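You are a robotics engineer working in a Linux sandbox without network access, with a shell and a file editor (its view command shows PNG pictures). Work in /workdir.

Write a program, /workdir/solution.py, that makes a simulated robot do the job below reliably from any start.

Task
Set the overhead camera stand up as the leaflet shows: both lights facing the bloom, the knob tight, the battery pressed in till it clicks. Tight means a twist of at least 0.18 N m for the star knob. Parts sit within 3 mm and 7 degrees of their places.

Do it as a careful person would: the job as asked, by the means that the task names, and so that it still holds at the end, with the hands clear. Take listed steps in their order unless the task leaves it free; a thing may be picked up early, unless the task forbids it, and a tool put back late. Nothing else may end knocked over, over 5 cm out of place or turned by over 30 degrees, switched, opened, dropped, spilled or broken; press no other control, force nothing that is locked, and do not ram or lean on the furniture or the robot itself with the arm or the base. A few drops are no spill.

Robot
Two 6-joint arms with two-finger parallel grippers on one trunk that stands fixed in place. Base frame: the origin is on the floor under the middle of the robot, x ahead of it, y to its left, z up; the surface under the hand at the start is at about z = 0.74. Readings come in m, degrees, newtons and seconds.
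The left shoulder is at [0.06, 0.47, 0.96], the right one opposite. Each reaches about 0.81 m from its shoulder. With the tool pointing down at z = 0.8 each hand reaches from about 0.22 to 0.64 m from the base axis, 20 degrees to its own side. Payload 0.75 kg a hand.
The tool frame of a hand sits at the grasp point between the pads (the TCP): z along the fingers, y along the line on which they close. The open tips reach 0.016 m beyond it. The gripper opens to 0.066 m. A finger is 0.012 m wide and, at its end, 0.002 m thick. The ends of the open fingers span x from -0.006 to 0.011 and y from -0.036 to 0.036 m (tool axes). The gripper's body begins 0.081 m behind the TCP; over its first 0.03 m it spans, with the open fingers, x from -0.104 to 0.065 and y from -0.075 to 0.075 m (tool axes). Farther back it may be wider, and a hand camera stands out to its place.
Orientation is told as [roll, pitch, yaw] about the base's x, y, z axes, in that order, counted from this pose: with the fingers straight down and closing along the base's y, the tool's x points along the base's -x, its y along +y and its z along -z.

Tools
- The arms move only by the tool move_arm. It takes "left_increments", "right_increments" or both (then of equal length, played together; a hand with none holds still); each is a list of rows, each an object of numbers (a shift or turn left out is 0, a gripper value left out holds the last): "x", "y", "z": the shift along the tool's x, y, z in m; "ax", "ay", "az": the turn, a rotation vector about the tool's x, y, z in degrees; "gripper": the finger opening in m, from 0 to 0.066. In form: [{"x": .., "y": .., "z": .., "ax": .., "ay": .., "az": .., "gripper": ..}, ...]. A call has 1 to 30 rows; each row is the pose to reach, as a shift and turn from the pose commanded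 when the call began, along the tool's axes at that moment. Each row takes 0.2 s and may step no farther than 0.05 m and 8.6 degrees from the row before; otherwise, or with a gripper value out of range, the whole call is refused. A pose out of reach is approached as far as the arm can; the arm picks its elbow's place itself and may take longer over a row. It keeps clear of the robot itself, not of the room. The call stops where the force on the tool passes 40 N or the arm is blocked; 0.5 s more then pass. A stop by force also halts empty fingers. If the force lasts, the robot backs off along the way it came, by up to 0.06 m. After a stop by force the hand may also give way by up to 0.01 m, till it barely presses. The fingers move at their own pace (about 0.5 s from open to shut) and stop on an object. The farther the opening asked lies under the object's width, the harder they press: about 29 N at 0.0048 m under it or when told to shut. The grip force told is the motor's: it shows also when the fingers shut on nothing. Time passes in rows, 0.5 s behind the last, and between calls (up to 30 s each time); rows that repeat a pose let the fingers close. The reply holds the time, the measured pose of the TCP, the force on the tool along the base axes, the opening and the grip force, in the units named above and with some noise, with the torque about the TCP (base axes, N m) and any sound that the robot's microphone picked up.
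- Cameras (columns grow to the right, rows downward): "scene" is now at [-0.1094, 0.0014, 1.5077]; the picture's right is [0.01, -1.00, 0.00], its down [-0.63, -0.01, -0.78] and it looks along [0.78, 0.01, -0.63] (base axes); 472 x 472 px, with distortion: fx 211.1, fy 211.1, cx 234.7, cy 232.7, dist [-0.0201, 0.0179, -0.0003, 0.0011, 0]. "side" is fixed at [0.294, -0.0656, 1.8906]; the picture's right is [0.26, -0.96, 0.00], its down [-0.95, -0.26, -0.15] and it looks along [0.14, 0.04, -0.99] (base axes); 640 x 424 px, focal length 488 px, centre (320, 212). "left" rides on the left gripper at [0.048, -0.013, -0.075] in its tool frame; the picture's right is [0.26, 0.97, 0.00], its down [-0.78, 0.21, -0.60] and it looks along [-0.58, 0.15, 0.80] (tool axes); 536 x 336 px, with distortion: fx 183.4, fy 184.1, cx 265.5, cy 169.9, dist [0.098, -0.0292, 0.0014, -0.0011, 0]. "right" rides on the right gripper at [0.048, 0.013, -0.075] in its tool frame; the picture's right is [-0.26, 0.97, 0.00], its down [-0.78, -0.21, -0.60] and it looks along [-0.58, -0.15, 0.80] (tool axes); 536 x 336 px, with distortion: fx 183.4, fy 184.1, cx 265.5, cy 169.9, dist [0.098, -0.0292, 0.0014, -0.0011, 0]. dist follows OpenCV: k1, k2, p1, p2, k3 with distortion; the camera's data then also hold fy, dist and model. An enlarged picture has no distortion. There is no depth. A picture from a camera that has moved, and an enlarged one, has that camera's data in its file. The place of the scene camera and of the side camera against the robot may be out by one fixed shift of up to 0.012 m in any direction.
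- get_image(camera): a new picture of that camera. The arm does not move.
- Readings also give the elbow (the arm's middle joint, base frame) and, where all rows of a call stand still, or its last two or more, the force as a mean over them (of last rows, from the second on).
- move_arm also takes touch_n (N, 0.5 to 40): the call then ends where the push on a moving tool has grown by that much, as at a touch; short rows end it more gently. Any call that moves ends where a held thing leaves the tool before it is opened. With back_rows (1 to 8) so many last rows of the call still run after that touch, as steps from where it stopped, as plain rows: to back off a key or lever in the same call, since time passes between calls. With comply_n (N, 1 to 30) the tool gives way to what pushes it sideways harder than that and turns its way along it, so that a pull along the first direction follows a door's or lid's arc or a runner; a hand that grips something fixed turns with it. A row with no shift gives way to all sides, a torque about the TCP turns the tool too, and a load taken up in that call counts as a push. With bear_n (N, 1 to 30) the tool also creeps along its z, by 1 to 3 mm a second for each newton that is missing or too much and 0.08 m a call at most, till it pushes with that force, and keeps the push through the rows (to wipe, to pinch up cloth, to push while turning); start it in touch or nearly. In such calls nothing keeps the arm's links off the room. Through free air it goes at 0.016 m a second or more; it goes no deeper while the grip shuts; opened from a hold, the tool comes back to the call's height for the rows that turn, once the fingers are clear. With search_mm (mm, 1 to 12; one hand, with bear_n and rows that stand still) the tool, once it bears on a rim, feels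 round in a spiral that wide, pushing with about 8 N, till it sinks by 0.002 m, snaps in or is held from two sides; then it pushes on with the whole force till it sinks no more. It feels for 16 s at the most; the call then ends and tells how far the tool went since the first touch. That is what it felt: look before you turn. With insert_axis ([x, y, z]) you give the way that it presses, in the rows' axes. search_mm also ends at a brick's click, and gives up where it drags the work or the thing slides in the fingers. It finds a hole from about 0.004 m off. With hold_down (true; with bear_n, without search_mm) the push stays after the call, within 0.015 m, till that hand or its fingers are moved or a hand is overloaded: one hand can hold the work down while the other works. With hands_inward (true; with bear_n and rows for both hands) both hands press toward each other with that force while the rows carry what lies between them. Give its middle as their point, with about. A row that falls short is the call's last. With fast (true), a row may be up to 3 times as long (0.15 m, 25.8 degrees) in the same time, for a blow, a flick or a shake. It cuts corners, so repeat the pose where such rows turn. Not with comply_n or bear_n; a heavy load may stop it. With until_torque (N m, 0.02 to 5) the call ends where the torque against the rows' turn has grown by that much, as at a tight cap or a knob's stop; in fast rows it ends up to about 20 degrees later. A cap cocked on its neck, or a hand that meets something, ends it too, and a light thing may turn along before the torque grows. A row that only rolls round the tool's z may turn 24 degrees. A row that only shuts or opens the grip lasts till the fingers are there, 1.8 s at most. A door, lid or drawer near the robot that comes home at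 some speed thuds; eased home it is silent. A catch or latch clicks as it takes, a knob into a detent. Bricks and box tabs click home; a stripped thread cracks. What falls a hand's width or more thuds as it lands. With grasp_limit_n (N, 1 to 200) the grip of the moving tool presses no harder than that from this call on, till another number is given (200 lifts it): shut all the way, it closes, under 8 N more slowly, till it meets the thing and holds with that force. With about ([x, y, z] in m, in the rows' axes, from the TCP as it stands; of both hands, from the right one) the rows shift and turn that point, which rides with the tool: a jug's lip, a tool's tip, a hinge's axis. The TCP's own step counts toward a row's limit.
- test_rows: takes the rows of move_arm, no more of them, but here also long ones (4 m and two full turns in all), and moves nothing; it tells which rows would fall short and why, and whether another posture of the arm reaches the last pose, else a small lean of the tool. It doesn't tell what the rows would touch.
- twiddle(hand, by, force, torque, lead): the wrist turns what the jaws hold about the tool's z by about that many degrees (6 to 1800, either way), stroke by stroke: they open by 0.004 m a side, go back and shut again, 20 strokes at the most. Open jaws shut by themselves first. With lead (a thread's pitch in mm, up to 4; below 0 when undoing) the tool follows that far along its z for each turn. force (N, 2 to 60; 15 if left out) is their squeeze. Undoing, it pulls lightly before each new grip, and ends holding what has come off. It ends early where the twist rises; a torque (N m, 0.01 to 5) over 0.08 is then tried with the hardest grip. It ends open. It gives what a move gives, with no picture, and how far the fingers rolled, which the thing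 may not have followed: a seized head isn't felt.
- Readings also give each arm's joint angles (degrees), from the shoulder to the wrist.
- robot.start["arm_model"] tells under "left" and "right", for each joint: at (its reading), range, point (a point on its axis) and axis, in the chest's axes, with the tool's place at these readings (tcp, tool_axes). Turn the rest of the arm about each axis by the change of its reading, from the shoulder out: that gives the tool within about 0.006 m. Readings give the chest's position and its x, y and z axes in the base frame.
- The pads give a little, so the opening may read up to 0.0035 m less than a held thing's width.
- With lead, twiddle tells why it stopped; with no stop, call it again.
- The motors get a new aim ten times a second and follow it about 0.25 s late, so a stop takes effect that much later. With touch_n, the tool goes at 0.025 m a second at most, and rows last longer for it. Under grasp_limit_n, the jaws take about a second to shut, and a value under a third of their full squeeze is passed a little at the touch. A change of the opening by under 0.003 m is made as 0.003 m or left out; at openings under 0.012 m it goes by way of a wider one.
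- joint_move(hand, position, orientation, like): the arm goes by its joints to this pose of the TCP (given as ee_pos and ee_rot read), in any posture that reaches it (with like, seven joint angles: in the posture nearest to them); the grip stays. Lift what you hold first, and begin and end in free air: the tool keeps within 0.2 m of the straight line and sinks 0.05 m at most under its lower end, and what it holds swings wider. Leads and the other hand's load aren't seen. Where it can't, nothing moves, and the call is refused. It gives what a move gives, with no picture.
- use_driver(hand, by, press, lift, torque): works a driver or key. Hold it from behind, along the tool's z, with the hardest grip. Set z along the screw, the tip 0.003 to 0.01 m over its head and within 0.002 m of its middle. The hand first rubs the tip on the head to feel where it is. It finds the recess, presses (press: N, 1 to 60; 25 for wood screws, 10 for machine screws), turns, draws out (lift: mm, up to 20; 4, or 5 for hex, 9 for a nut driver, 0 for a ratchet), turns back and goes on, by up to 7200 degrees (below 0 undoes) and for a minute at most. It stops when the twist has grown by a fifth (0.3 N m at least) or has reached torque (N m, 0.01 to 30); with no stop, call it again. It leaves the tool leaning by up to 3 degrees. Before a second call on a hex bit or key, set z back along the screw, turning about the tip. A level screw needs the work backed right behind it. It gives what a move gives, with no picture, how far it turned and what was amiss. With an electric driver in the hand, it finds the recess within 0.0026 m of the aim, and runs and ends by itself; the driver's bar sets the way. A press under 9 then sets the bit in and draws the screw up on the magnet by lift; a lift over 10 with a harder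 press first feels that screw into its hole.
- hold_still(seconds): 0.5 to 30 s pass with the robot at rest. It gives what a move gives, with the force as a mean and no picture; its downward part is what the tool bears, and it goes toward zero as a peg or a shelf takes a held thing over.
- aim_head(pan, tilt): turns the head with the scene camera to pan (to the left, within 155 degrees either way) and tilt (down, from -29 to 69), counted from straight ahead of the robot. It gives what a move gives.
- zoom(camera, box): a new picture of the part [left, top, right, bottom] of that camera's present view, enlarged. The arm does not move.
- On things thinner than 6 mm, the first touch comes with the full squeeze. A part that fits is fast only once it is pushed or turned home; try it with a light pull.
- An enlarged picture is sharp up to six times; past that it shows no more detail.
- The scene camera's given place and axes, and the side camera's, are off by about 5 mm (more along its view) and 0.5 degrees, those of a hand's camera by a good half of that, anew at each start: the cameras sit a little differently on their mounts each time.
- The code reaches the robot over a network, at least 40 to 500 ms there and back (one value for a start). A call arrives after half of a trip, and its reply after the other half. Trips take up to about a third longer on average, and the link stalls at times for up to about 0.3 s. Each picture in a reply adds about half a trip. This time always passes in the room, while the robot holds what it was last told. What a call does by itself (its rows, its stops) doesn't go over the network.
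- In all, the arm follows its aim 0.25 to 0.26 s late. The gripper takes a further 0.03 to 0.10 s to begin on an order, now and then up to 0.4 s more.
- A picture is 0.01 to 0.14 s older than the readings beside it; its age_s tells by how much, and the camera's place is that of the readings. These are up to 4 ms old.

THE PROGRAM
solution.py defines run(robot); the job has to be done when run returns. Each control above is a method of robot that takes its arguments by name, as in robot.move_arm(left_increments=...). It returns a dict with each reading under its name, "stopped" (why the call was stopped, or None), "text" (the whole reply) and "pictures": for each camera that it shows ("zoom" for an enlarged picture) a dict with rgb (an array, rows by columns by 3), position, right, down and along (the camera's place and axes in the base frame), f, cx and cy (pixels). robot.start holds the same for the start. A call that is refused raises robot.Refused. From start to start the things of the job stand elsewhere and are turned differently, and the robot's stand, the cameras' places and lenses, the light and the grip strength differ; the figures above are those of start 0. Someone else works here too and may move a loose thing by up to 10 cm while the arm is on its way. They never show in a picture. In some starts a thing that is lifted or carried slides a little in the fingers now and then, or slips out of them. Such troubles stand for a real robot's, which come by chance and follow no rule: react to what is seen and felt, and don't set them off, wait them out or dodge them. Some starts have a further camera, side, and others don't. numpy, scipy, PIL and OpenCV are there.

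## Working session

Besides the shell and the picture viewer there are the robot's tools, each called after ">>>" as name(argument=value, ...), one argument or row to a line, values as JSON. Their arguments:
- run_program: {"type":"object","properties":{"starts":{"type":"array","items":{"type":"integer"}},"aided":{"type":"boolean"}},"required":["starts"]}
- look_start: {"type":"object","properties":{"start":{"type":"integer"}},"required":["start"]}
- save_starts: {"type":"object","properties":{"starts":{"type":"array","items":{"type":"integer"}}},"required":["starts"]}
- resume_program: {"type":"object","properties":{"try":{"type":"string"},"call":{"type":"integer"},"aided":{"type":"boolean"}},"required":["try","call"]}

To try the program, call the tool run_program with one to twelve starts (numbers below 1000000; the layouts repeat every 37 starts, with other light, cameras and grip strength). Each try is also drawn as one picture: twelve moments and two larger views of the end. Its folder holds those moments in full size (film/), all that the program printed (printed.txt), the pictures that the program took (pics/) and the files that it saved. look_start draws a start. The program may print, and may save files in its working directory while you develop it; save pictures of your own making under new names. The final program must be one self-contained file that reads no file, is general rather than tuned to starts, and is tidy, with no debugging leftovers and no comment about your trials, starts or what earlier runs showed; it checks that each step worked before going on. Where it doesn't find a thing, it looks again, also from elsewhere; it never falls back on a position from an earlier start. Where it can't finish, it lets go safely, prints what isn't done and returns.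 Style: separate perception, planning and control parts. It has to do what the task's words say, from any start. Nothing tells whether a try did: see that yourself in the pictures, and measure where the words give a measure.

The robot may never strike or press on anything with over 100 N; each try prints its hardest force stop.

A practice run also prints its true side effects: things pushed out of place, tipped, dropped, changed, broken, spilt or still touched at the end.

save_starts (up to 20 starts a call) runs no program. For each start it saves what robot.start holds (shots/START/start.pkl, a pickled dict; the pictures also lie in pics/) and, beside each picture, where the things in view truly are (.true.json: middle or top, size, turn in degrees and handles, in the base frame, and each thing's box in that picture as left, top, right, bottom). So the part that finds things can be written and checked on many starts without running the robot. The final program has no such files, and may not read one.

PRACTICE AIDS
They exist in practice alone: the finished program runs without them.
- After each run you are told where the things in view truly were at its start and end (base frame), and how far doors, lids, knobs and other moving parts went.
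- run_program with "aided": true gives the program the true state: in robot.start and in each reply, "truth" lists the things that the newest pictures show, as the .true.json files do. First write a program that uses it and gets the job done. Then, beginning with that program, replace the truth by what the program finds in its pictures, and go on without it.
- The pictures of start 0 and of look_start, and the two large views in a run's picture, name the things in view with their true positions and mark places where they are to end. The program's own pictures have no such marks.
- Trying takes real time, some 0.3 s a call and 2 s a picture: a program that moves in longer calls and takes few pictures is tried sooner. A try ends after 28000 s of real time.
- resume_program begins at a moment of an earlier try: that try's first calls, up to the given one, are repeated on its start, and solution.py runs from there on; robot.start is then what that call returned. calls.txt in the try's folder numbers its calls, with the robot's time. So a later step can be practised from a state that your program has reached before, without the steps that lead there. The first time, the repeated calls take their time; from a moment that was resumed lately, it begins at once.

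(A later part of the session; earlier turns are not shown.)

View /tmp/a.png

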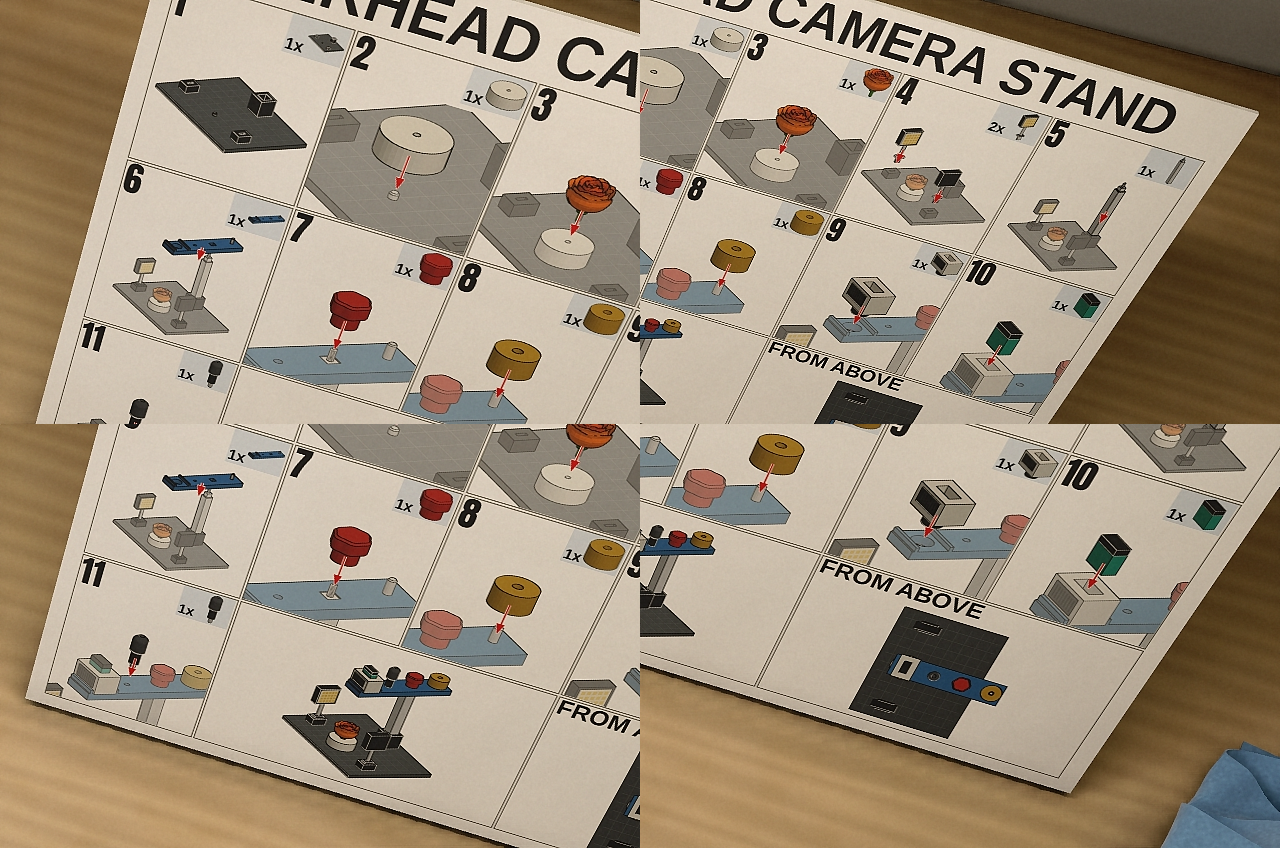

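View /tmp/b.png

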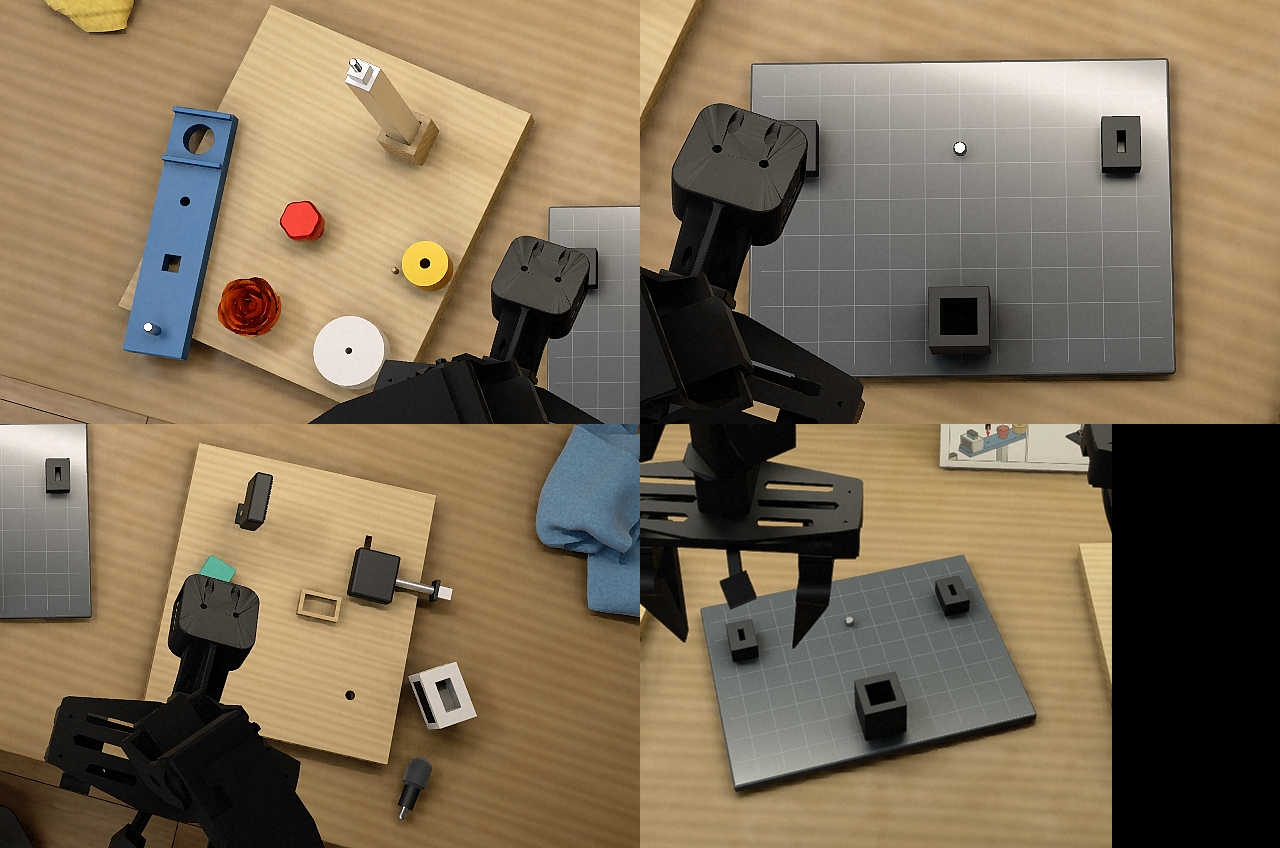

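```bash
cd /workdir; cat > tab.py <<'EOF'
import json,glob,pickle
from collections import defaultdict
short={'camera stand base':'base','turntable plinth':'plinth','sample bloom':'bloom','mini panel light':'light','square column':'col','boom arm':'boom','counterweight':'cw','cube camera':'cam','microphone':'mic','star knob':'knob','camera battery':'bat','stand parts board':'B1','camera gear board':'B2'}
def truth(s):
    T={}
    for f in sorted(glob.glob(f'shots/{s}/pics/*.true.json')):
        for t in json.load(open(f))['things']:
            T[(t['name'],tuple(t['centre']))]=t
    return list(T.values())
if __name__=='__main__':
    by=defaultdict(list)
    for s in range(37):
        for t in truth(s): by[short.get(t['name'],t['name'])].append((s,t))
    for k,v in by.items():
        print(k, set(tuple(t['size']) for s,t in v), set(a for s,t in v for a in t))
        print('  '+' | '.join(f"{s}:{t['centre'][0]*1000:.0f},{t['centre'][1]*1000:.0f},{t['centre'][2]*1000:.0f} y{t['yaw']:.0f}"+(f" t{t['tilt']}" if t['tilt'] else '') for s,t in v))
EOF
python3 tab.py
```

```text
base {(0.25, 0.19, 0.045)} {'yaw', 'foot_top_z', 'size', 'centre', 'name', 'tilt', 'box'}
  0:498,38,762 y106 | 1:565,109,762 y-138 | 2:484,99,762 y172 | 3:459,68,762 y28 | 4:529,-15,762 y-86 | 5:444,-32,762 y-22 | 6:554,52,762 y102 | 7:452,24,762 y-83 | 8:526,-49,762 y174 | 9:409,78,762 y176 | 10:527,-25,762 y-17 | 11:461,30,762 y-60 | 12:476,-19,762 y100 | 13:523,-87,762 y108 | 14:517,-66,762 y8 | 15:443,92,762 y155 | 16:550,86,762 y-92 | 17:567,-44,762 y-167 | 18:442,6,762 y-102 | 19:471,102,762 y18 | 20:540,-1,762 y34 | 21:566,-16,762 y-64 | 22:505,-20,762 y3 | 23:474,-18,762 y15 | 24:471,0,762 y53 | 25:515,86,762 y-169 | 26:497,-82,762 y-167 | 27:509,-11,762 y-76 | 28:478,19,762 y-177 | 29:464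,-67,762 y18 | 30:533,15,762 y-11 | 31:518,-11,762 y33 | 32:524,17,762 y16 | 33:556,58,762 y48 | 34:508,-4,762 y-18 | 35:473,-77,762 y-132 | 36:476,-13,762 y-116
plinth {(0.056, 0.056, 0.02)} {'yaw', 'foot_top_z', 'size', 'centre', 'name', 'tilt', 'box'}
  0:392,296,768 y-98 | 1:401,351,768 y-84 | 2:303,358,768 y-89 | 3:353,366,768 y-94 | 4:361,267,768 y-87 | 5:355,215,768 y-90 | 6:364,359,768 y-85 | 7:363,284,768 y-85 | 8:371,171,768 y-78 | 9:311,321,768 y-88 | 10:358,274,768 y-87 | 11:305,265,768 y-90 | 12:358,239,768 y-81 | 13:401,236,768 y-84 | 14:403,235,768 y-86 | 15:305,315,768 y-90 | 16:348,377,768 y-96 | 17:408,222,768 y-85 | 18:303,228,768 y-88 | 19:355,315,768 y-90 | 20:402,280,768 y-95 | 21:411,220,768 y-83 | 22:349,220,768 y-96 | 23:305,215,768 y-90 | 24:305,265,768 y-90 | 25:360,366,768 y-88 | 26:359,220,768 y-89 | 27:362,273,768 y-86 | 28:305,265,768 y-90 | 29:305,165,768 y-90 | 30:361,401,768 y89 | 31:352,226,768 y-89 | 32:343,318,768 y-94 | 33:405,315,768 y-90 | 34:356,218,768 y-82 | 35:325,193,768 y61 | 36:315,281,768 y32
bloom {(0.046, 0.046, 0.048)} {'yaw', 'foot_top_z', 'size', 'centre', 'name', 'tilt', 'box'}
  0:403,381,769 y-98 | 1:392,436,769 y-84 | 2:302,443,769 y-89 | 3:358,450,769 y-94 | 4:357,352,769 y-87 | 5:355,300,769 y-90 | 6:356,444,769 y-85 | 7:356,369,769 y-85 | 8:354,254,769 y-78 | 9:307,406,769 y-88 | 10:354,359,769 y-87 | 11:305,350,769 y-90 | 12:345,323,769 y-81 | 13:392,320,769 y-84 | 14:397,320,769 y-86 | 15:305,400,769 y-90 | 16:358,462,769 y-96 | 17:401,307,769 y-85 | 18:300,313,769 y-88 | 19:355,400,769 y-90 | 20:409,365,769 y-95 | 21:402,305,769 y-83 | 22:358,304,769 y-96 | 23:305,300,769 y-90 | 24:305,350,769 y-90 | 25:357,451,769 y-88 | 26:357,305,769 y-89 | 27:357,358,769 y-86 | 28:305,350,769 y-90 | 29:305,250,769 y-90 |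 30:396,335,769 y-74 | 31:350,311,769 y-89 | 32:350,403,769 y-94 | 33:405,400,769 y-90 | 34:345,302,769 y-82 | 35:351,270,769 y-87 | 36:350,353,769 y-96
light {(0.016, 0.046, 0.094)} {'yaw', 'foot_top_z', 'size', 'centre', 'name', 'tilt', 'box'}
  0:574,-221,791 y-87 | 0:549,-379,766 y138 t90 | 1:372,-155,755 y-176 t77 | 1:499,-403,748 y50 t90 | 2:368,-440,748 y-42 t90 | 2:475,-310,791 y-90 | 3:552,-181,791 y-100 | 3:478,-355,766 y85 t90 | 4:531,-245,791 y-84 | 4:543,-364,791 y-84 | 5:377,-466,748 y20 t90 | 5:429,-553,748 y40 t90 | 6:609,-381,748 y174 t90 | 6:335,-164,766 y110 t90 | 7:379,-451,748 y-5 t90 | 7:503,-456,748 y-35 t90 | 8:447,-608,748 y83 t90 | 8:494,-640,758 y8 t101 | 9:505,-169,791 y-88 | 9:440,-415,748 y143 t90 | 10:432,-241,766 y-68 t90 | 10:559,-466,748 y27 t90 | 11:494,-225,791 y-91 | 11:275,-101,748 y164 t90 | 12:529,-564,748 y-56 t89 | 12:559,-548,757 y76 t92 | 13:575,-340,791 y-90 | 13:579,-570,748 y5 t90 | 14:622,-328,791 y-90 | 14:614,-561,748 y122 t88 | 15:488,-143,791 y-84 | 15:466,-388,748 y0 t90 | 16:551,-184,791 y-93 | 16:481,-403,748 y-93 t90 | 17:613,-248,791 y-87 | 17:376,-425,748 y85 t90 | 18:484,-452,748 y-151 t90 | 18:217,-208,787 y-134 t180 | 19:548,-147,791 y-89 | 19:480,-400,748 y-48 t90 | 20:479,-409,766 y88 t90 | 20:395,-232,772 y136 t53 | 21:451,-317,766 y95 t90 | 21:550,-524,748 y49 t90 | 22:525,-290,791 y-90 | 22:523,-493,748 y-156 t90 | 23:412,-489,756 y90 t74 | 23:563,-443,748 y-102 t90 | 24:289,-564,787 y166 t180 | 24:481,-466,748 y6 t90 | 25:389,-413,748 y-175 t90 | 25:525,-542,751 y173 t90 | 26:566,-283,791 y-90 | 26:445,-458,766 y94 t90 | 27:513,-471,748 y-57 t90 | 27:406,-468,748 y18 t90 | 28:501,-362,766 y-92 t90 | 28:313,-459,748 y-153 t90 | 29:475,-340,791 y-90 | 29:508,-624,763 y142 t90 | 30:587,-234,791 y-90 | 30:387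,-460,748 y156 t90 | 31:348,-339,781 y136 t90 | 31:406,-269,774 y32 t100 | 32:525,-190,791 y-90 | 32:466,-407,755 y90 t75 | 33:618,-186,791 y-92 | 33:350,-368,748 y-103 t90 | 34:555,-248,791 y-87 | 34:292,-251,748 y-82 t90 | 35:548,-329,791 y-95 | 35:659,-503,748 y-49 t90 | 36:571,-273,791 y-79 | 36:496,-506,754 y-55 t98
col {(0.02, 0.02, 0.175)} {'yaw', 'foot_top_z', 'size', 'centre', 'name', 'tilt', 'box'}
  0:575,307,845 y-98 | 1:576,404,845 y-84 | 2:482,395,845 y-89 | 3:535,389,845 y-94 | 4:539,311,845 y-87 | 5:535,250,845 y-90 | 6:540,410,845 y-85 | 7:540,333,845 y-85 | 8:541,241,845 y-78 | 9:489,363,845 y-88 | 10:536,318,845 y-87 | 11:485,300,845 y-90 | 12:530,301,845 y-81 | 13:576,288,845 y-84 | 14:580,284,845 y-86 | 15:485,350,845 y-90 | 16:531,392,845 y-96 | 17:585,272,845 y-85 | 18:482,269,845 y-88 | 19:535,350,845 y-90 | 20:584,301,845 y-95 | 21:586,276,845 y-83 | 22:532,234,845 y-96 | 23:485,250,845 y-90 | 24:485,300,845 y-90 | 25:539,406,845 y-88 | 26:538,259,845 y-89 | 27:539,319,845 y-86 | 28:485,300,845 y-90 | 29:485,200,845 y-90 | 30:583,337,845 y-74 | 31:531,264,845 y-89 | 32:526,339,845 y-94 | 33:585,350,845 y-90 | 34:530,277,845 y-82 | 35:533,229,845 y-87 | 36:524,286,845 y-96
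boom {(0.048, 0.205, 0.028)} {'yaw', 'foot_top_z', 'size', 'centre', 'name', 'tilt', 'box'}
  0:449,462,772 y97 | 1:436,584,768 y159 t8 | 2:398,514,772 y-89 | 3:460,514,772 y-94 | 4:451,427,772 y-87 | 5:452,370,772 y-90 | 6:374,573,768 y119 t14 | 7:425,479,772 y-67 | 8:436,342,772 y-78 | 9:402,480,772 y-88 | 10:383,496,762 y-87 t24 | 11:402,420,772 y-90 | 12:388,458,768 y-99 t15 | 13:441,454,768 y-65 t15 | 14:421,441,770 y-76 t26 | 15:402,470,772 y-90 | 16:463,520,772 y-96 | 17:426,453,767 y141 t8 | 18:395,386,772 y-88 | 19:452,470,772 y-90 | 20:477,478,770 y-120 t15 | 21:490,386,772 y-83 | 22:439,404,772 y60 | 23:464,415,771 y-1 t10 | 24:329,458,772 y-64 | 25:409,579,768 y-114 t13 | 26:436,426,770 y71 t17 | 27:449,434,772 y-86 | 28:377,457,772 y-88 | 29:403,320,772 y-90 | 30:462,450,772 y33 | 31:425,387,772 y-93 | 32:452,465,772 y-94 | 33:502,470,772 y-90 | 34:432,385,772 y-82 | 35:427,400,769 y133 t11 | 36:454,413,772 y-96
cw {(0.037, 0.037, 0.02)} {'yaw', 'foot_top_z', 'size', 'centre', 'name', 'tilt', 'box'}
  0:476,260,768 y136 | 1:535,339,768 y-89 | 2:370,324,768 y-166 | 3:457,446,768 y-35 | 4:426,289,768 y16 | 5:422,270,768 y141 | 6:632,344,757 y-91 t90 | 7:617,306,759 y-56 t37 | 8:460,218,768 y-25 | 9:441,295,768 y-40 | 10:611,328,759 y-5 t37 | 11:384,489,750 y15 | 12:418,292,768 y87 | 13:471,290,768 y133 | 14:666,289,757 y-82 t90 | 15:380,315,768 y-90 | 16:423,369,768 y-96 | 17:525,199,768 y84 | 18:378,231,768 y-88 | 19:478,535,750 y-81 | 20:674,315,757 y-89 t90 | 21:587,216,768 y92 | 22:599,169,759 y-48 t38 | 23:406,205,768 y-122 | 24:390,311,768 y137 | 25:626,367,757 y91 t90 | 26:425,201,768 y2 | 27:620,310,757 y-86 t90 | 28:543,365,768 y-101 | 29:358,389,750 y-152 | 30:523,247,768 y40 | 31:427,227,768 y-89 | 32:613,379,757 y85 t90 | 33:483,360,768 y38 | 34:418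,444,750 y-4 | 35:470,165,768 y10 | 36:445,273,768 y-142
cam {(0.052, 0.036, 0.046)} {'yaw', 'foot_top_z', 'size', 'centre', 'name', 'tilt', 'box'}
  0:456,-436,763 y34 | 1:481,-146,767 y-85 | 2:340,-195,767 y-90 | 3:317,-383,763 y38 | 4:410,-483,763 y-88 | 5:505,-482,763 y-81 | 6:306,-290,763 y16 | 7:437,-224,767 y-79 | 8:310,-373,765 y-157 t8 | 9:334,-414,763 y174 | 10:297,-320,758 y-38 t90 | 11:291,-427,764 y-118 t44 | 12:313,-493,763 y85 | 13:475,-567,763 y-6 | 14:502,-544,763 y143 | 15:317,-396,763 y-139 | 16:306,-228,763 y6 | 17:481,-509,763 y-11 | 18:370,-277,767 y-80 | 19:306,-164,763 y84 | 20:565,-427,765 y-22 t9 | 21:367,-268,765 y-2 t8 | 22:424,-514,763 y-100 | 23:334,-285,767 y-90 | 24:376,-470,763 y92 | 25:309,-334,765 y47 t8 | 26:351,-311,765 y35 t8 | 27:281,-353,758 y93 t90 | 28:407,-455,763 y-105 | 29:340,-345,767 y-90 | 30:452,-238,767 y-90 | 31:499,-465,764 y-70 t44 | 32:319,-402,763 y-11 | 33:617,-385,764 y92 t6 | 34:331,-507,763 y-85 | 35:474,-555,763 y12 | 36:354,-309,764 y-125 t7
mic {(0.021, 0.021, 0.06)} {'yaw', 'foot_top_z', 'size', 'centre', 'name', 'tilt', 'box'}
  0:368,-435,750 y82 t91 | 1:393,-386,750 y-74 t91 | 2:409,-419,751 y33 t91 | 3:388,-413,750 y-52 t91 | 4:551,-494,750 y46 t91 | 5:562,-486,750 y122 t91 | 6:430,-376,750 y82 t91 | 7:319,-373,750 y2 t91 | 8:502,-536,750 y-109 t91 | 9:389,-124,769 y-89 t91 | 10:504,-473,754 y-82 t100 | 11:531,-426,770 y-128 t180 | 12:413,-500,750 y142 t91 | 13:355,-473,750 y-179 t91 | 14:413,-515,750 y-151 t91 | 15:470,-347,751 y-64 t91 | 16:383,-412,750 y38 t91 | 17:614,-496,750 y-61 t91 | 18:381,-402,777 y-80 | 19:365,-420,750 y-165 t91 | 20:356,-335,750 y-176 t91 | 21:353,-334,750 y-161 t91 | 22:336,-490,750 y-102 t91 | 23:262,-509,750 y178 t91 | 24:330,-370,777 y-90 | 25:396,-389,753 y-57 t70 | 26:311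,-505,750 y121 t91 | 27:402,-434,750 y-82 t91 | 28:276,-193,750 y19 t91 | 29:411,-556,751 y-46 t91 | 30:521,-459,750 y-147 t91 | 31:351,-482,751 y-97 t91 | 32:393,-393,750 y62 t91 | 33:544,-373,750 y75 t91 | 34:506,-476,750 y95 t91 | 35:311,-537,750 y-50 t91 | 36:386,-459,750 y20 t91
knob {(0.032, 0.032, 0.027)} {'yaw', 'foot_top_z', 'size', 'centre', 'name', 'tilt', 'box'}
  0:482,365,771 y-98 | 1:499,403,771 y-121 | 2:466,334,771 y149 | 3:538,324,771 y169 | 4:676,247,753 y167 t180 | 5:413,439,753 y-9 | 6:493,344,771 y64 | 7:590,393,771 y-75 | 8:454,281,771 y127 | 9:409,541,753 y109 | 10:412,349,771 y67 | 11:491,236,771 y-94 | 12:559,242,771 y148 | 13:685,382,753 y168 t180 | 14:552,217,771 y-25 | 15:535,284,771 y-110 | 16:506,330,771 y32 | 17:498,327,771 y-47 | 18:403,291,771 y-72 | 19:413,537,753 y57 | 20:498,244,771 y-40 | 21:462,441,753 y-160 | 22:418,299,771 y101 | 23:318,433,755 y-177 t90 | 24:542,253,771 y-80 | 25:455,463,771 y-55 | 26:432,252,771 y174 | 27:454,378,771 y19 | 28:385,345,771 y-90 | 29:541,164,771 y-174 | 30:627,465,755 y121 t90 | 31:410,304,771 y10 | 32:429,392,771 y-94 | 33:456,532,753 y-7 | 34:462,213,771 y-132 | 35:643,335,755 y-132 t90 | 36:429,340,771 y-96
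bat {(0.028, 0.014, 0.031)} {'yaw', 'foot_top_z', 'size', 'centre', 'name', 'tilt', 'box'}
  0:508,-208,765 y-107 t90 | 1:355,-421,747 y7 t90 | 2:298,-169,765 y-109 t90 | 3:325,-144,754 y127 t90 | 4:454,-421,765 y31 t90 | 5:326,-337,765 y158 t90 | 6:304,-356,747 y125 t90 | 7:496,-360,765 y109 t90 | 8:372,-477,765 y14 t90 | 9:494,-333,765 y39 t90 | 10:356,-421,765 y146 t90 | 11:308,-228,765 y-108 t90 | 12:346,-277,765 y-153 t90 | 13:479,-504,765 y-51 t90 | 14:582,-446,765 y25 t90 | 15:348,-136,765 y-116 t90 | 16:380,-304,765 y12 t90 | 17:520,-259,765 y99 t90 | 18:333,-500,747 y-85 t90 | 19:388,-231,765 y45 t90 | 20:450,-304,765 y-111 t90 | 21:466,-379,765 y2 t90 | 22:279,-295,747 y19 t90 | 23:406,-403,765 y72 t90 | 24:460,-334,765 y-3 t90 | 25:480,-249,765 y-140 t90 | 26:609,-395,765 y73 t90 | 27:472,-270,765 y100 t90 | 28:450,-342,765 y-66 t90 | 29:308,-566,747 y1 t90 | 30:341,-266,747 y-95 t90 | 31:381,-283,765 y132 t90 | 32:342,-232,765 y-137 t90 | 33:452,-269,765 y-89 t90 | 34:585,-456,754 y-169 t90 | 35:477,-292,765 y86 t90 | 36:606,-400,765 y-30 t90
B1 {(0.24, 0.28, 0.048)} {'yaw', 'foot_top_z', 'size', 'centre', 'name', 'tilt', 'box'}
  0:501,357,764 y-98 | 1:493,436,764 y-84 | 2:402,434,764 y-89 | 3:457,434,764 y-94 | 4:457,347,764 y-87 | 5:455,290,764 y-90 | 6:457,443,764 y-85 | 8:454,264,764 y-78 | 9:407,400,764 y-88 | 10:454,354,764 y-87 | 11:405,340,764 y-90 | 12:445,328,764 y-81 | 13:493,320,764 y-84 | 14:497,318,764 y-86 | 15:405,390,764 y-90 | 16:456,441,764 y-96 | 17:501,305,764 y-85 | 18:400,307,764 y-88 | 19:455,390,764 y-90 | 20:508,347,764 y-95 | 21:502,306,764 y-83 | 22:457,283,764 y-96 | 23:405,290,764 y-90 | 24:405,340,764 y-90 | 26:457,297,764 y-89 | 27:457,354,764 y-86 | 28:405,340,764 y-90 | 29:405,240,764 y-90 | 30:495,353,764 y-74 | 31:450,302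,764 y-89 | 32:449,385,764 y-94 | 33:505,390,764 y-90 | 34:446,306,764 y-82 | 35:452,265,764 y-87 | 36:449,334,764 y-96
B2 {(0.23, 0.26, 0.026)} {'yaw', 'foot_top_z', 'size', 'centre', 'name', 'tilt', 'box'}
  0:507,-285,753 y-87 | 1:549,-197,753 y-86 | 2:405,-250,753 y-90 | 3:472,-227,753 y-100 | 4:468,-312,753 y-84 | 5:425,-314,753 y-94 | 6:467,-225,753 y-88 | 7:511,-265,753 y-79 | 8:455,-400,753 y-90 | 9:437,-232,753 y-88 | 10:473,-311,753 y-85 | 11:423,-284,753 y-91 | 12:455,-350,753 y-90 | 13:505,-400,753 y-90 | 14:552,-388,753 y-90 | 15:424,-210,753 y-84 | 16:478,-240,753 y-93 | 17:546,-312,753 y-87 | 18:443,-321,753 y-80 | 19:479,-208,753 y-89 | 20:521,-296,753 y-91 | 22:455,-350,753 y-90 | 23:400,-339,753 y-90 | 24:405,-300,753 y-90 | 25:455,-250,753 y-90 | 26:497,-344,753 y-90 | 27:465,-291,753 y-89 | 28:445,-257,753 y-91 | 29:405,-400,753 y-90 | 30:517,-293,753 y-90 | 31:462,-318,753 y-87 | 32:455,-250,753 y-90 | 33:545,-243,753 y-92 | 34:489,-311,753 y-87 | 35:474,-383,753 y-95 | 36:514,-346,753 y-79
camera stand leaflet {(0.42, 0.193, 0.265)} {'yaw', 'foot_top_z', 'size', 'centre', 'name', 'tilt', 'box'}
  4:772,-320,873 y-95 | 10:801,-306,873 y-90 | 12:782,-314,873 y-100 | 23:754,-333,873 y-96 | 24:775,-216,873 y-89 | 26:800,-264,873 y-90 | 27:768,-258,873 y-83 | 28:752,-233,873 y-99 | 29:761,-328,873 y-99 | 34:777,-315,873 y-90 | 35:771,-328,873 y-85Traceback (most recent call last):
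  File "/workdir/tab.py", line 15, in <module>
    print(k, set(tuple(t['size']) for s,t in v), set(a for s,t in v for a in t))
             ~~~^^^^^^^^^^^^^^^^^^^^^^^^^^^^^^^
  File "/workdir/tab.py", line 15, in <genexpr>
    print(k, set(tuple(t['size']) for s,t in v), set(a for s,t in v for a in t))
                       ~^^^^^^^^
KeyError: 'size'
```

```bash
cd /workdir; python3 - <<'EOF'
import json,glob,pickle
from tab import truth
import numpy as np
names={}
for s in range(37):
    for t in truth(s):
        if 'size' not in t: names.setdefault(t['name'],[]).append((s,t))
for k,v in names.items(): print(k,len(v),v[:2])
for s in range(37):
    d=pickle.load(open(f'shots/{s}/start.pkl','rb'))
    P=d['pictures']
    print(s,d['left_ee_pos'],d['right_ee_pos'],d['head pan, tilt'],d['chest position'],[ (c,P[c]['rgb'].shape[:2],P[c]['f']) for c in ('scene','left','side') if c in P], P['scene']['position'], P['side']['position'] if 'side' in P else None)
EOF
```

```text
blue linen napkin 3 [(23, {'name': 'blue linen napkin', 'centre': [0.577, -0.61, 0.76], 'corners': [[0.482, -0.661, 0.753], [0.622, -0.672, 0.763], [0.693, -0.587, 0.741], [0.525, -0.552, 0.754]], 'top_z': 0.799, 'own_corners': [[0.564, -0.612, 0.741], [0.505, -0.666, 0.741], [0.594, -0.642, 0.787], [0.693, -0.587, 0.741]], 'lies_open': 0.16, 'box': [528, 121, 569, 199]}), (27, {'name': 'blue linen napkin', 'centre': [0.627, -0.56, 0.76], 'corners': [[0.532, -0.611, 0.753], [0.672, -0.622, 0.763], [0.743, -0.537, 0.741], [0.575, -0.502, 0.754]], 'top_z': 0.799, 'own_corners': [[0.614, -0.562, 0.741], [0.555, -0.616, 0.741], [0.644, -0.592, 0.787], [0.743, -0.537, 0.741]], 'lies_open': 0.16, 'box': [494, 137, 547, 204]})]
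0 [0.3387, 0.1022, 0.9835] [0.315, -0.1617, 1.0538] [0.8, 39.2] [0.0, -0.0001, 0.96] [('scene', (472, 472), 211.1), ('left', (336, 536), 183.4), ('side', (424, 640), 487.6)] [-1.0940e-01  1.4000e-03  1.5077e+00] [ 0.294  -0.0656  1.8906]
1 [0.3589, 0.2149, 1.0086] [0.2677, -0.1107, 1.0756] [4.3, 54.9] [0.0001, -0.0001, 0.9601] [('scene', (472, 472), 232.1), ('left', (336, 536), 183.4), ('side', (424, 640), 489.6)] [-0.1261  0.0061  1.4831] [0.2954 0.1049 1.9456]
2 [0.3259, 0.1397, 1.0196] [0.3193, -0.153, 1.068] [1.3, 46.8] [-0.0001, 0.0002, 0.9599] [('scene', (472, 472), 180.6), ('left', (336, 536), 183.4), ('side', (424, 640), 331.6)] [-0.1165  0.0019  1.4951] [0.125  0.3138 1.8404]
3 [0.3103, 0.1709, 1.0762] [0.334, -0.1166, 0.9796] [5.3, 44.9] [-0.0, -0.0001, 0.9598] [('scene', (472, 472), 204.0), ('left', (336, 536), 183.4), ('side', (424, 640), 582.5)] [-0.1149  0.0085  1.4983] [0.0484 0.2017 2.1917]
4 [0.3416, 0.0926, 0.9855] [0.398, -0.2255, 1.0046] [-0.4, 44.4] [-0.0001, -0.0001, 0.96] [('scene', (472, 472), 179.2), ('left', (336, 536), 183.4), ('side', (424, 640), 446.1)] [-1.1410e-01 -7.0000e-04  1.4989e+00] [0.5222 0.0127 1.9023]
5 [0.2887, 0.0246, 1.0363] [0.3926, -0.2869, 1.0035] [-6.6, 48.7] [0.0001, 0.0001, 0.9599] [('scene', (472, 472), 246.5), ('left', (336, 536), 183.4), ('side', (424, 640), 582.5)] [-0.1192 -0.0102  1.4923] [ 0.1341 -0.0026  2.2277]
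6 [0.3372, 0.1083, 1.0284] [0.3194, -0.153, 1.0299] [12.4, 53.7] [0.0001, -0.0001, 0.9601] [('scene', (472, 472), 180.6), ('left', (336, 536), 183.4), ('side', (424, 640), 385.3)] [-0.1263  0.0177  1.4847] [0.196  0.165  1.9262]
7 [0.2849, 0.0537, 1.0683] [0.3406, -0.243, 1.0678] [1.7, 48.6] [0.0002, -0.0001, 0.9598] [('scene', (472, 472), 181.7), ('left', (336, 536), 183.4), ('side', (424, 640), 481.1)] [-0.1185  0.0026  1.4923] [0.193  0.035  1.9046]
8 [0.3536, -0.0031, 0.9526] [0.3709, -0.2997, 1.0368] [-3.9, 57.4] [0.0001, -0.0, 0.9601] [('scene', (472, 472), 177.3), ('left', (336, 536), 183.4), ('side', (424, 640), 445.1)] [-0.1293 -0.0052  1.4796] [ 0.5862 -0.0198  1.9034]
9 [0.3599, 0.2127, 0.9864] [0.3304, -0.1264, 1.0541] [3.0, 46.1] [0.0, -0.0001, 0.9599] [('scene', (472, 472), 216.8), ('left', (336, 536), 183.4), ('side', (424, 640), 547.2)] [-0.1159  0.0047  1.4963] [0.498  0.5613 2.1496]
10 [0.3312, 0.1254, 1.0431] [0.394, -0.2333, 1.0094] [2.7, 47.9] [0.0001, -0.0, 0.9601] [('scene', (472, 472), 191.5), ('left', (336, 536), 183.4), ('side', (424, 640), 458.8)] [-0.1178  0.0042  1.4934] [0.6964 0.2356 1.8717]
11 [0.3324, 0.1235, 1.022] [0.3146, -0.1636, 1.0837] [1.9, 49.9] [-0.0001, 0.0001, 0.9599] [('scene', (472, 472), 187.6), ('left', (336, 536), 183.4), ('side', (424, 640), 496.3)] [-0.1199  0.0028  1.4904] [0.5542 0.0283 1.8768]
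12 [0.2825, 0.0682, 1.0625] [0.4059, -0.3258, 1.0689] [0.2, 45.1] [-0.0002, 0.0001, 0.96] [('scene', (472, 472), 239.4), ('left', (336, 536), 183.4), ('side', (424, 640), 362.2)] [-1.147e-01  4.000e-04  1.498e+00] [0.0868 0.1931 1.8961]
13 [0.3418, 0.0918, 1.0101] [0.3616, -0.3048, 1.0251] [2.0, 50.5] [-0.0001, -0.0002, 0.9599] [('scene', (472, 472), 189.1), ('left', (336, 536), 183.4), ('side', (424, 640), 453.8)] [-0.1206  0.003   1.4894] [ 0.6913 -0.3377  2.2631]
14 [0.3452, 0.0772, 0.9942] [0.3364, -0.2489, 1.0488] [0.0, 41.2] [0.0002, 0.0001, 0.9597] [('scene', (472, 472), 192.8), ('left', (336, 536), 183.4), ('side', (424, 640), 526.3)] [-1.1110e-01 -1.0000e-04  1.5043e+00] [ 0.2222 -0.091   1.944 ]
15 [0.3285, 0.1336, 1.0048] [0.2754, -0.0907, 1.063] [3.6, 44.7] [0.0, 0.0, 0.9601] [('scene', (472, 472), 243.1), ('left', (336, 536), 183.4), ('side', (424, 640), 378.1)] [-0.1146  0.0059  1.4985] [0.4552 0.1057 1.8645]
16 [0.4334, 0.2527, 1.0022] [0.3326, -0.1218, 1.0547] [7.7, 57.9] [-0.0001, -0.0, 0.96] [('scene', (472, 472), 184.0), ('left', (336, 536), 183.4), ('side', (424, 640), 437.3)] [-0.1305  0.0103  1.4788] [ 0.193  -0.2085  1.8444]
17 [0.3432, 0.0864, 1.0177] [0.3933, -0.2574, 1.0307] [0.8, 41.6] [-0.0001, 0.0003, 0.9599] [('scene', (472, 472), 182.6), ('left', (336, 536), 183.4), ('side', (424, 640), 516.5)] [-1.1150e-01  1.3000e-03  1.5036e+00] [0.2316 0.0523 1.9182]
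18 [0.3524, 0.0331, 1.0281] [0.3537, -0.223, 1.018] [-1.6, 48.9] [-0.0002, -0.0001, 0.9599] [('scene', (472, 472), 224.9), ('left', (336, 536), 183.4), ('side', (424, 640), 390.7)] [-0.1187 -0.0025  1.4919] [0.5735 0.0432 1.8941]
19 [0.3095, 0.1728, 1.0834] [0.2743, -0.0945, 1.078] [2.3, 58.5] [-0.0001, 0.0001, 0.9598] [('scene', (472, 472), 211.1), ('left', (336, 536), 183.4), ('side', (424, 640), 342.8)] [-0.1306  0.0031  1.4781] [0.4231 0.244  1.8905]
20 [0.3449, 0.0796, 1.0036] [0.3594, -0.2132, 1.0145] [3.7, 48.1] [0.0, 0.0001, 0.96] [('scene', (472, 472), 180.1), ('left', (336, 536), 183.4), ('side', (424, 640), 383.1)] [-0.1181  0.0057  1.4931] [0.6772 0.2762 1.8821]
21 [0.3373, 0.1095, 1.0334] [0.2629, -0.1227, 1.0723] [-0.9, 56.5] [-0.0002, -0.0001, 0.9599] [('scene', (472, 472), 213.2), ('left', (336, 536), 183.4), ('side', (424, 640), 494.9)] [-1.2800e-01 -1.2000e-03  1.4808e+00] [ 0.2547 -0.0087  1.907 ]
22 [0.2816, 0.0695, 1.053] [0.313, -0.1667, 1.0733] [-3.0, 46.1] [0.0002, -0.0001, 0.9601] [('scene', (472, 472), 179.8), ('left', (336, 536), 183.4), ('side', (424, 640), 511.2)] [-0.116  -0.0047  1.4962] [ 0.2135 -0.039   1.9098]
23 [0.3511, 0.0455, 0.9872] [0.4382, -0.3824, 0.9968] [-2.9, 45.1] [-0.0001, -0.0001, 0.9601] [('scene', (472, 472), 176.4), ('left', (336, 536), 183.4), ('side', (424, 640), 448.0)] [-0.1149 -0.0047  1.4979] [ 0.1356 -0.0901  1.9116]
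24 [0.3352, 0.1141, 0.9901] [0.3931, -0.231, 1.021] [-4.9, 62.7] [0.0001, -0.0, 0.9602] [('scene', (472, 472), 182.5), ('left', (336, 536), 183.4), ('side', (424, 640), 505.8)] [-0.1366 -0.006   1.4727] [0.487  0.9309 1.8962]
25 [0.3368, 0.1095, 1.0413] [0.3167, -0.1578, 1.0285] [8.1, 52.6] [0.0, -0.0002, 0.9599] [('scene', (472, 472), 201.0), ('left', (336, 536), 183.4), ('side', (424, 640), 364.0)] [-0.1238  0.0118  1.4864] [ 0.1958 -0.1491  1.9777]
26 [0.3498, 0.0545, 0.9873] [0.4106, -0.3204, 1.0319] [-3.5, 55.1] [-0.0001, 0.0, 0.9599] [('scene', (472, 472), 220.9), ('left', (336, 536), 183.4), ('side', (424, 640), 561.7)] [-0.1263 -0.005   1.4827] [0.1636 0.1027 1.9074]
27 [0.3382, 0.1053, 0.9975] [0.489, -0.3409, 0.978] [-1.9, 55.6] [0.0, 0.0, 0.9599] [('scene', (472, 472), 197.6), ('left', (336, 536), 183.4), ('side', (424, 640), 582.5)] [-0.1268 -0.0027  1.4821] [-0.1083 -0.031   2.1353]
28 [0.3791, 0.177, 1.0015] [0.3837, -0.1651, 0.9884] [-0.3, 56.3] [-0.0, -0.0001, 0.96] [('scene', (472, 472), 233.2), ('left', (336, 536), 183.4), ('side', (424, 640), 582.5)] [-1.2770e-01 -4.0000e-04  1.4811e+00] [ 0.0565 -0.0571  2.2229]
29 [0.2871, 0.0404, 1.0374] [0.452, -0.3717, 1.0176] [-9.0, 57.9] [-0.0001, -0.0002, 0.96] [('scene', (472, 472), 210.9), ('left', (336, 536), 183.4), ('side', (424, 640), 582.5)] [-0.1306 -0.012   1.4789] [ 0.5486 -0.1058  2.273 ]
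30 [0.3277, 0.1335, 1.0382] [0.368, -0.1994, 1.0167] [1.4, 45.2] [-0.0, -0.0001, 0.96] [('scene', (472, 472), 202.2), ('left', (336, 536), 183.4), ('side', (424, 640), 582.5)] [-0.1149  0.0023  1.4977] [0.0325 0.223  2.1795]
31 [0.3498, 0.058, 1.0073] [0.3504, -0.2289, 1.076] [-2.4, 47.2] [-0.0001, 0.0002, 0.9601] [('scene', (472, 472), 203.7), ('left', (336, 536), 183.4), ('side', (424, 640), 552.3)] [-0.117  -0.0038  1.4945] [ 0.6424 -0.2406  2.1912]
32 [0.3219, 0.1474, 1.0042] [0.3084, -0.1743, 1.084] [1.0, 45.1] [0.0001, -0.0, 0.9598] [('scene', (472, 472), 206.4), ('left', (336, 536), 183.4), ('side', (424, 640), 534.9)] [-0.1148  0.0016  1.4978] [0.678  0.0671 1.8803]
33 [0.3189, 0.1542, 1.0419] [0.3358, -0.1122, 1.023] [0.9, 49.3] [-0.0002, -0.0002, 0.96] [('scene', (472, 472), 188.2), ('left', (336, 536), 183.4), ('side', (424, 640), 480.7)] [-1.1920e-01  1.4000e-03  1.4912e+00] [ 0.2714 -0.0212  1.8556]
34 [0.3373, 0.1073, 0.9748] [0.3903, -0.2361, 1.0002] [-3.3, 42.7] [0.0001, -0.0001, 0.96] [('scene', (472, 472), 213.2), ('left', (336, 536), 183.4), ('side', (424, 640), 431.6)] [-0.1126 -0.0054  1.5018] [0.5731 0.1375 1.8586]
35 [0.2829, 0.0649, 1.055] [0.3721, -0.3066, 0.9936] [-2.1, 47.9] [0.0, 0.0001, 0.9602] [('scene', (472, 472), 226.2), ('left', (336, 536), 183.4), ('side', (424, 640), 582.5)] [-0.1177 -0.0033  1.4935] [-0.0401  0.0567  2.2666]
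36 [0.3344, 0.1165, 1.0019] [0.3733, -0.1897, 1.0239] [-0.2, 47.6] [-0.0, 0.0003, 0.9599] [('scene', (472, 472), 176.3), ('left', (336, 536), 183.4), ('side', (424, 640), 405.2)] [-1.1730e-01 -4.0000e-04  1.4939e+00] [0.56   0.0375 1.8906]
```

>>> save_starts(
  starts=[37,38,39,40,41,42,43,44,45,46,1000,1001,1002,1003,50001,50002,700001,700002],
)

```text
shots/37: start.pkl, pics/000_scene.true.json, pics/000_right.true.json, pics/000_left.true.json, pics/000_side.true.json
shots/38: start.pkl, pics/000_scene.true.json, pics/000_right.true.json, pics/000_left.true.json, pics/000_side.true.json
shots/39: start.pkl, pics/000_scene.true.json, pics/000_right.true.json, pics/000_left.true.json, pics/000_side.true.json
shots/40: start.pkl, pics/000_scene.true.json, pics/000_right.true.json, pics/000_left.true.json, pics/000_side.true.json
shots/41: start.pkl, pics/000_scene.true.json, pics/000_right.true.json, pics/000_left.true.json, pics/000_side.true.json
shots/42: start.pkl, pics/000_scene.true.json, pics/000_right.true.json, pics/000_left.true.json, pics/000_side.true.json
shots/43: start.pkl, pics/000_scene.true.json, pics/000_right.true.json, pics/000_left.true.json, pics/000_side.true.json
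shots/44: start.pkl, pics/000_scene.true.json, pics/000_right.true.json, pics/000_left.true.json, pics/000_side.true.json
shots/45: start.pkl, pics/000_scene.true.json, pics/000_right.true.json, pics/000_left.true.json, pics/000_side.true.json
shots/46: start.pkl, pics/000_scene.true.json, pics/000_right.true.json, pics/000_left.true.json, pics/000_side.true.json
shots/1000: start.pkl, pics/000_scene.true.json, pics/000_right.true.json, pics/000_left.true.json, pics/000_side.true.json
shots/1001: start.pkl, pics/000_scene.true.json, pics/000_right.true.json, pics/000_left.true.json, pics/000_side.true.json
shots/1002: start.pkl, pics/000_scene.true.json, pics/000_right.true.json, pics/000_left.true.json, pics/000_side.true.json
shots/1003: start.pkl, pics/000_scene.true.json, pics/000_right.true.json, pics/000_left.true.json, pics/000_side.true.json
shots/50001: start.pkl, pics/000_scene.true.json, pics/000_right.true.json, pics/000_left.true.json, pics/000_side.true.json
shots/50002: start.pkl, pics/000_scene.true.json, pics/000_right.true.json, pics/000_left.true.json, pics/000_side.true.json
shots/700001: start.pkl, pics/000_scene.true.json, pics/000_right.true.json, pics/000_left.true.json, pics/000_side.true.json
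shots/700002: start.pkl, pics/000_scene.true.json, pics/000_right.true.json, pics/000_left.true.json, pics/000_side.true.json
```

```bash
cd /workdir; python3 - <<'EOF'
import json,glob,pickle
from tab import truth,short
import numpy as np
for s in [0,37,1,38,1000,1000%37,50001,50001%37]:
    d=pickle.load(open(f'shots/{s}/start.pkl','rb'))
    P=d['pictures']
    T={short.get(t['name']):t for t in truth(s)}
    print(s,d['left_ee_pos'],[ (c,P[c]['rgb'].shape[:2],P[c]['f']) for c in ('scene','left','side') if c in P], P['side']['position'], [(k,T[k]['centre'],T[k]['yaw']) for k in ('base','mic','bat')])
from PIL import Image, ImageDraw
import cv2
def rect(s):
    d=pickle.load(open(f'shots/{s}/start.pkl','rb'))
    p=d['pictures']['side']
    res=0.0022
    ys=np.arange(0.7,-0.7,-res); xs=np.arange(0.8,0.15,-res)
    Y,X=np.meshgrid(ys,xs)
    Q=np.stack([X,Y,np.full_like(X,0.76)],-1)-p['position']
    z=Q@p['along']; u=p['cx']+p['f']*(Q@p['right'])/z; v=p['cy']+p['f']*(Q@p['down'])/z
    im=cv2.remap(p['rgb'],u.astype('f4'),v.astype('f4'),cv2.INTER_CUBIC)
    cv2.putText(im,str(s),(5,20),0,0.7,(255,255,0),2)
    return im
ims=[rect(s) for s in [1,6,8,10,11,12,18,23,24,31]]
W=np.vstack([np.hstack(ims[i:i+2]) for i in range(0,10,2)])
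Image.fromarray(W).save('/tmp/a.png')
EOF
```

```text
0 [0.3387, 0.1022, 0.9835] [('scene', (472, 472), 211.1), ('left', (336, 536), 183.4), ('side', (424, 640), 487.6)] [ 0.294  -0.0656  1.8906] [('base', [0.498, 0.038, 0.762], 106.0), ('mic', [0.368, -0.435, 0.75], 82.0), ('bat', [0.508, -0.208, 0.765], -107.0)]
37 [0.3762, 0.1829, 1.0044] [('scene', (472, 472), 216.3), ('left', (336, 536), 183.4), ('side', (424, 640), 349.2)] [0.2613 0.1716 1.8763] [('base', [0.498, 0.038, 0.762], 106.0), ('mic', [0.368, -0.435, 0.75], 82.0), ('bat', [0.508, -0.209, 0.765], -107.0)]
1 [0.3589, 0.2149, 1.0086] [('scene', (472, 472), 232.1), ('left', (336, 536), 183.4), ('side', (424, 640), 489.6)] [0.2954 0.1049 1.9456] [('base', [0.565, 0.109, 0.762], -138.0), ('mic', [0.393, -0.386, 0.75], -74.0), ('bat', [0.355, -0.421, 0.747], 7.0)]
38 [0.3157, 0.1606, 1.0362] [('scene', (472, 472), 176.5), ('left', (336, 536), 183.4), ('side', (424, 640), 394.8)] [0.2782 0.0024 1.9361] [('base', [0.565, 0.109, 0.762], -138.0), ('mic', [0.393, -0.386, 0.75], -74.0), ('bat', [0.355, -0.421, 0.747], 7.0)]
1000 [0.3987, 0.2233, 0.9845] [('scene', (472, 472), 180.9), ('left', (336, 536), 183.4), ('side', (424, 640), 576.2)] [ 0.1519 -0.2857  2.2121] [('base', [0.565, 0.109, 0.762], -138.0), ('mic', [0.393, -0.386, 0.75], -74.0), ('bat', [0.355, -0.421, 0.747], 7.0)]
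1 [0.3589, 0.2149, 1.0086] [('scene', (472, 472), 232.1), ('left', (336, 536), 183.4), ('side', (424, 640), 489.6)] [0.2954 0.1049 1.9456] [('base', [0.565, 0.109, 0.762], -138.0), ('mic', [0.393, -0.386, 0.75], -74.0), ('bat', [0.355, -0.421, 0.747], 7.0)]
50001 [0.3471, 0.0702, 1.0229] [('scene', (472, 472), 210.8), ('left', (336, 536), 183.4), ('side', (424, 640), 551.2)] [ 0.1107 -0.2888  1.8876] [('base', [0.517, -0.066, 0.762], 8.0), ('mic', [0.412, -0.515, 0.75], -151.0), ('bat', [0.582, -0.446, 0.765], 25.0)]
14 [0.3452, 0.0772, 0.9942] [('scene', (472, 472), 192.8), ('left', (336, 536), 183.4), ('side', (424, 640), 526.3)] [ 0.2222 -0.091   1.944 ] [('base', [0.517, -0.066, 0.762], 8.0), ('mic', [0.413, -0.515, 0.75], -151.0), ('bat', [0.582, -0.446, 0.765], 25.0)]
```

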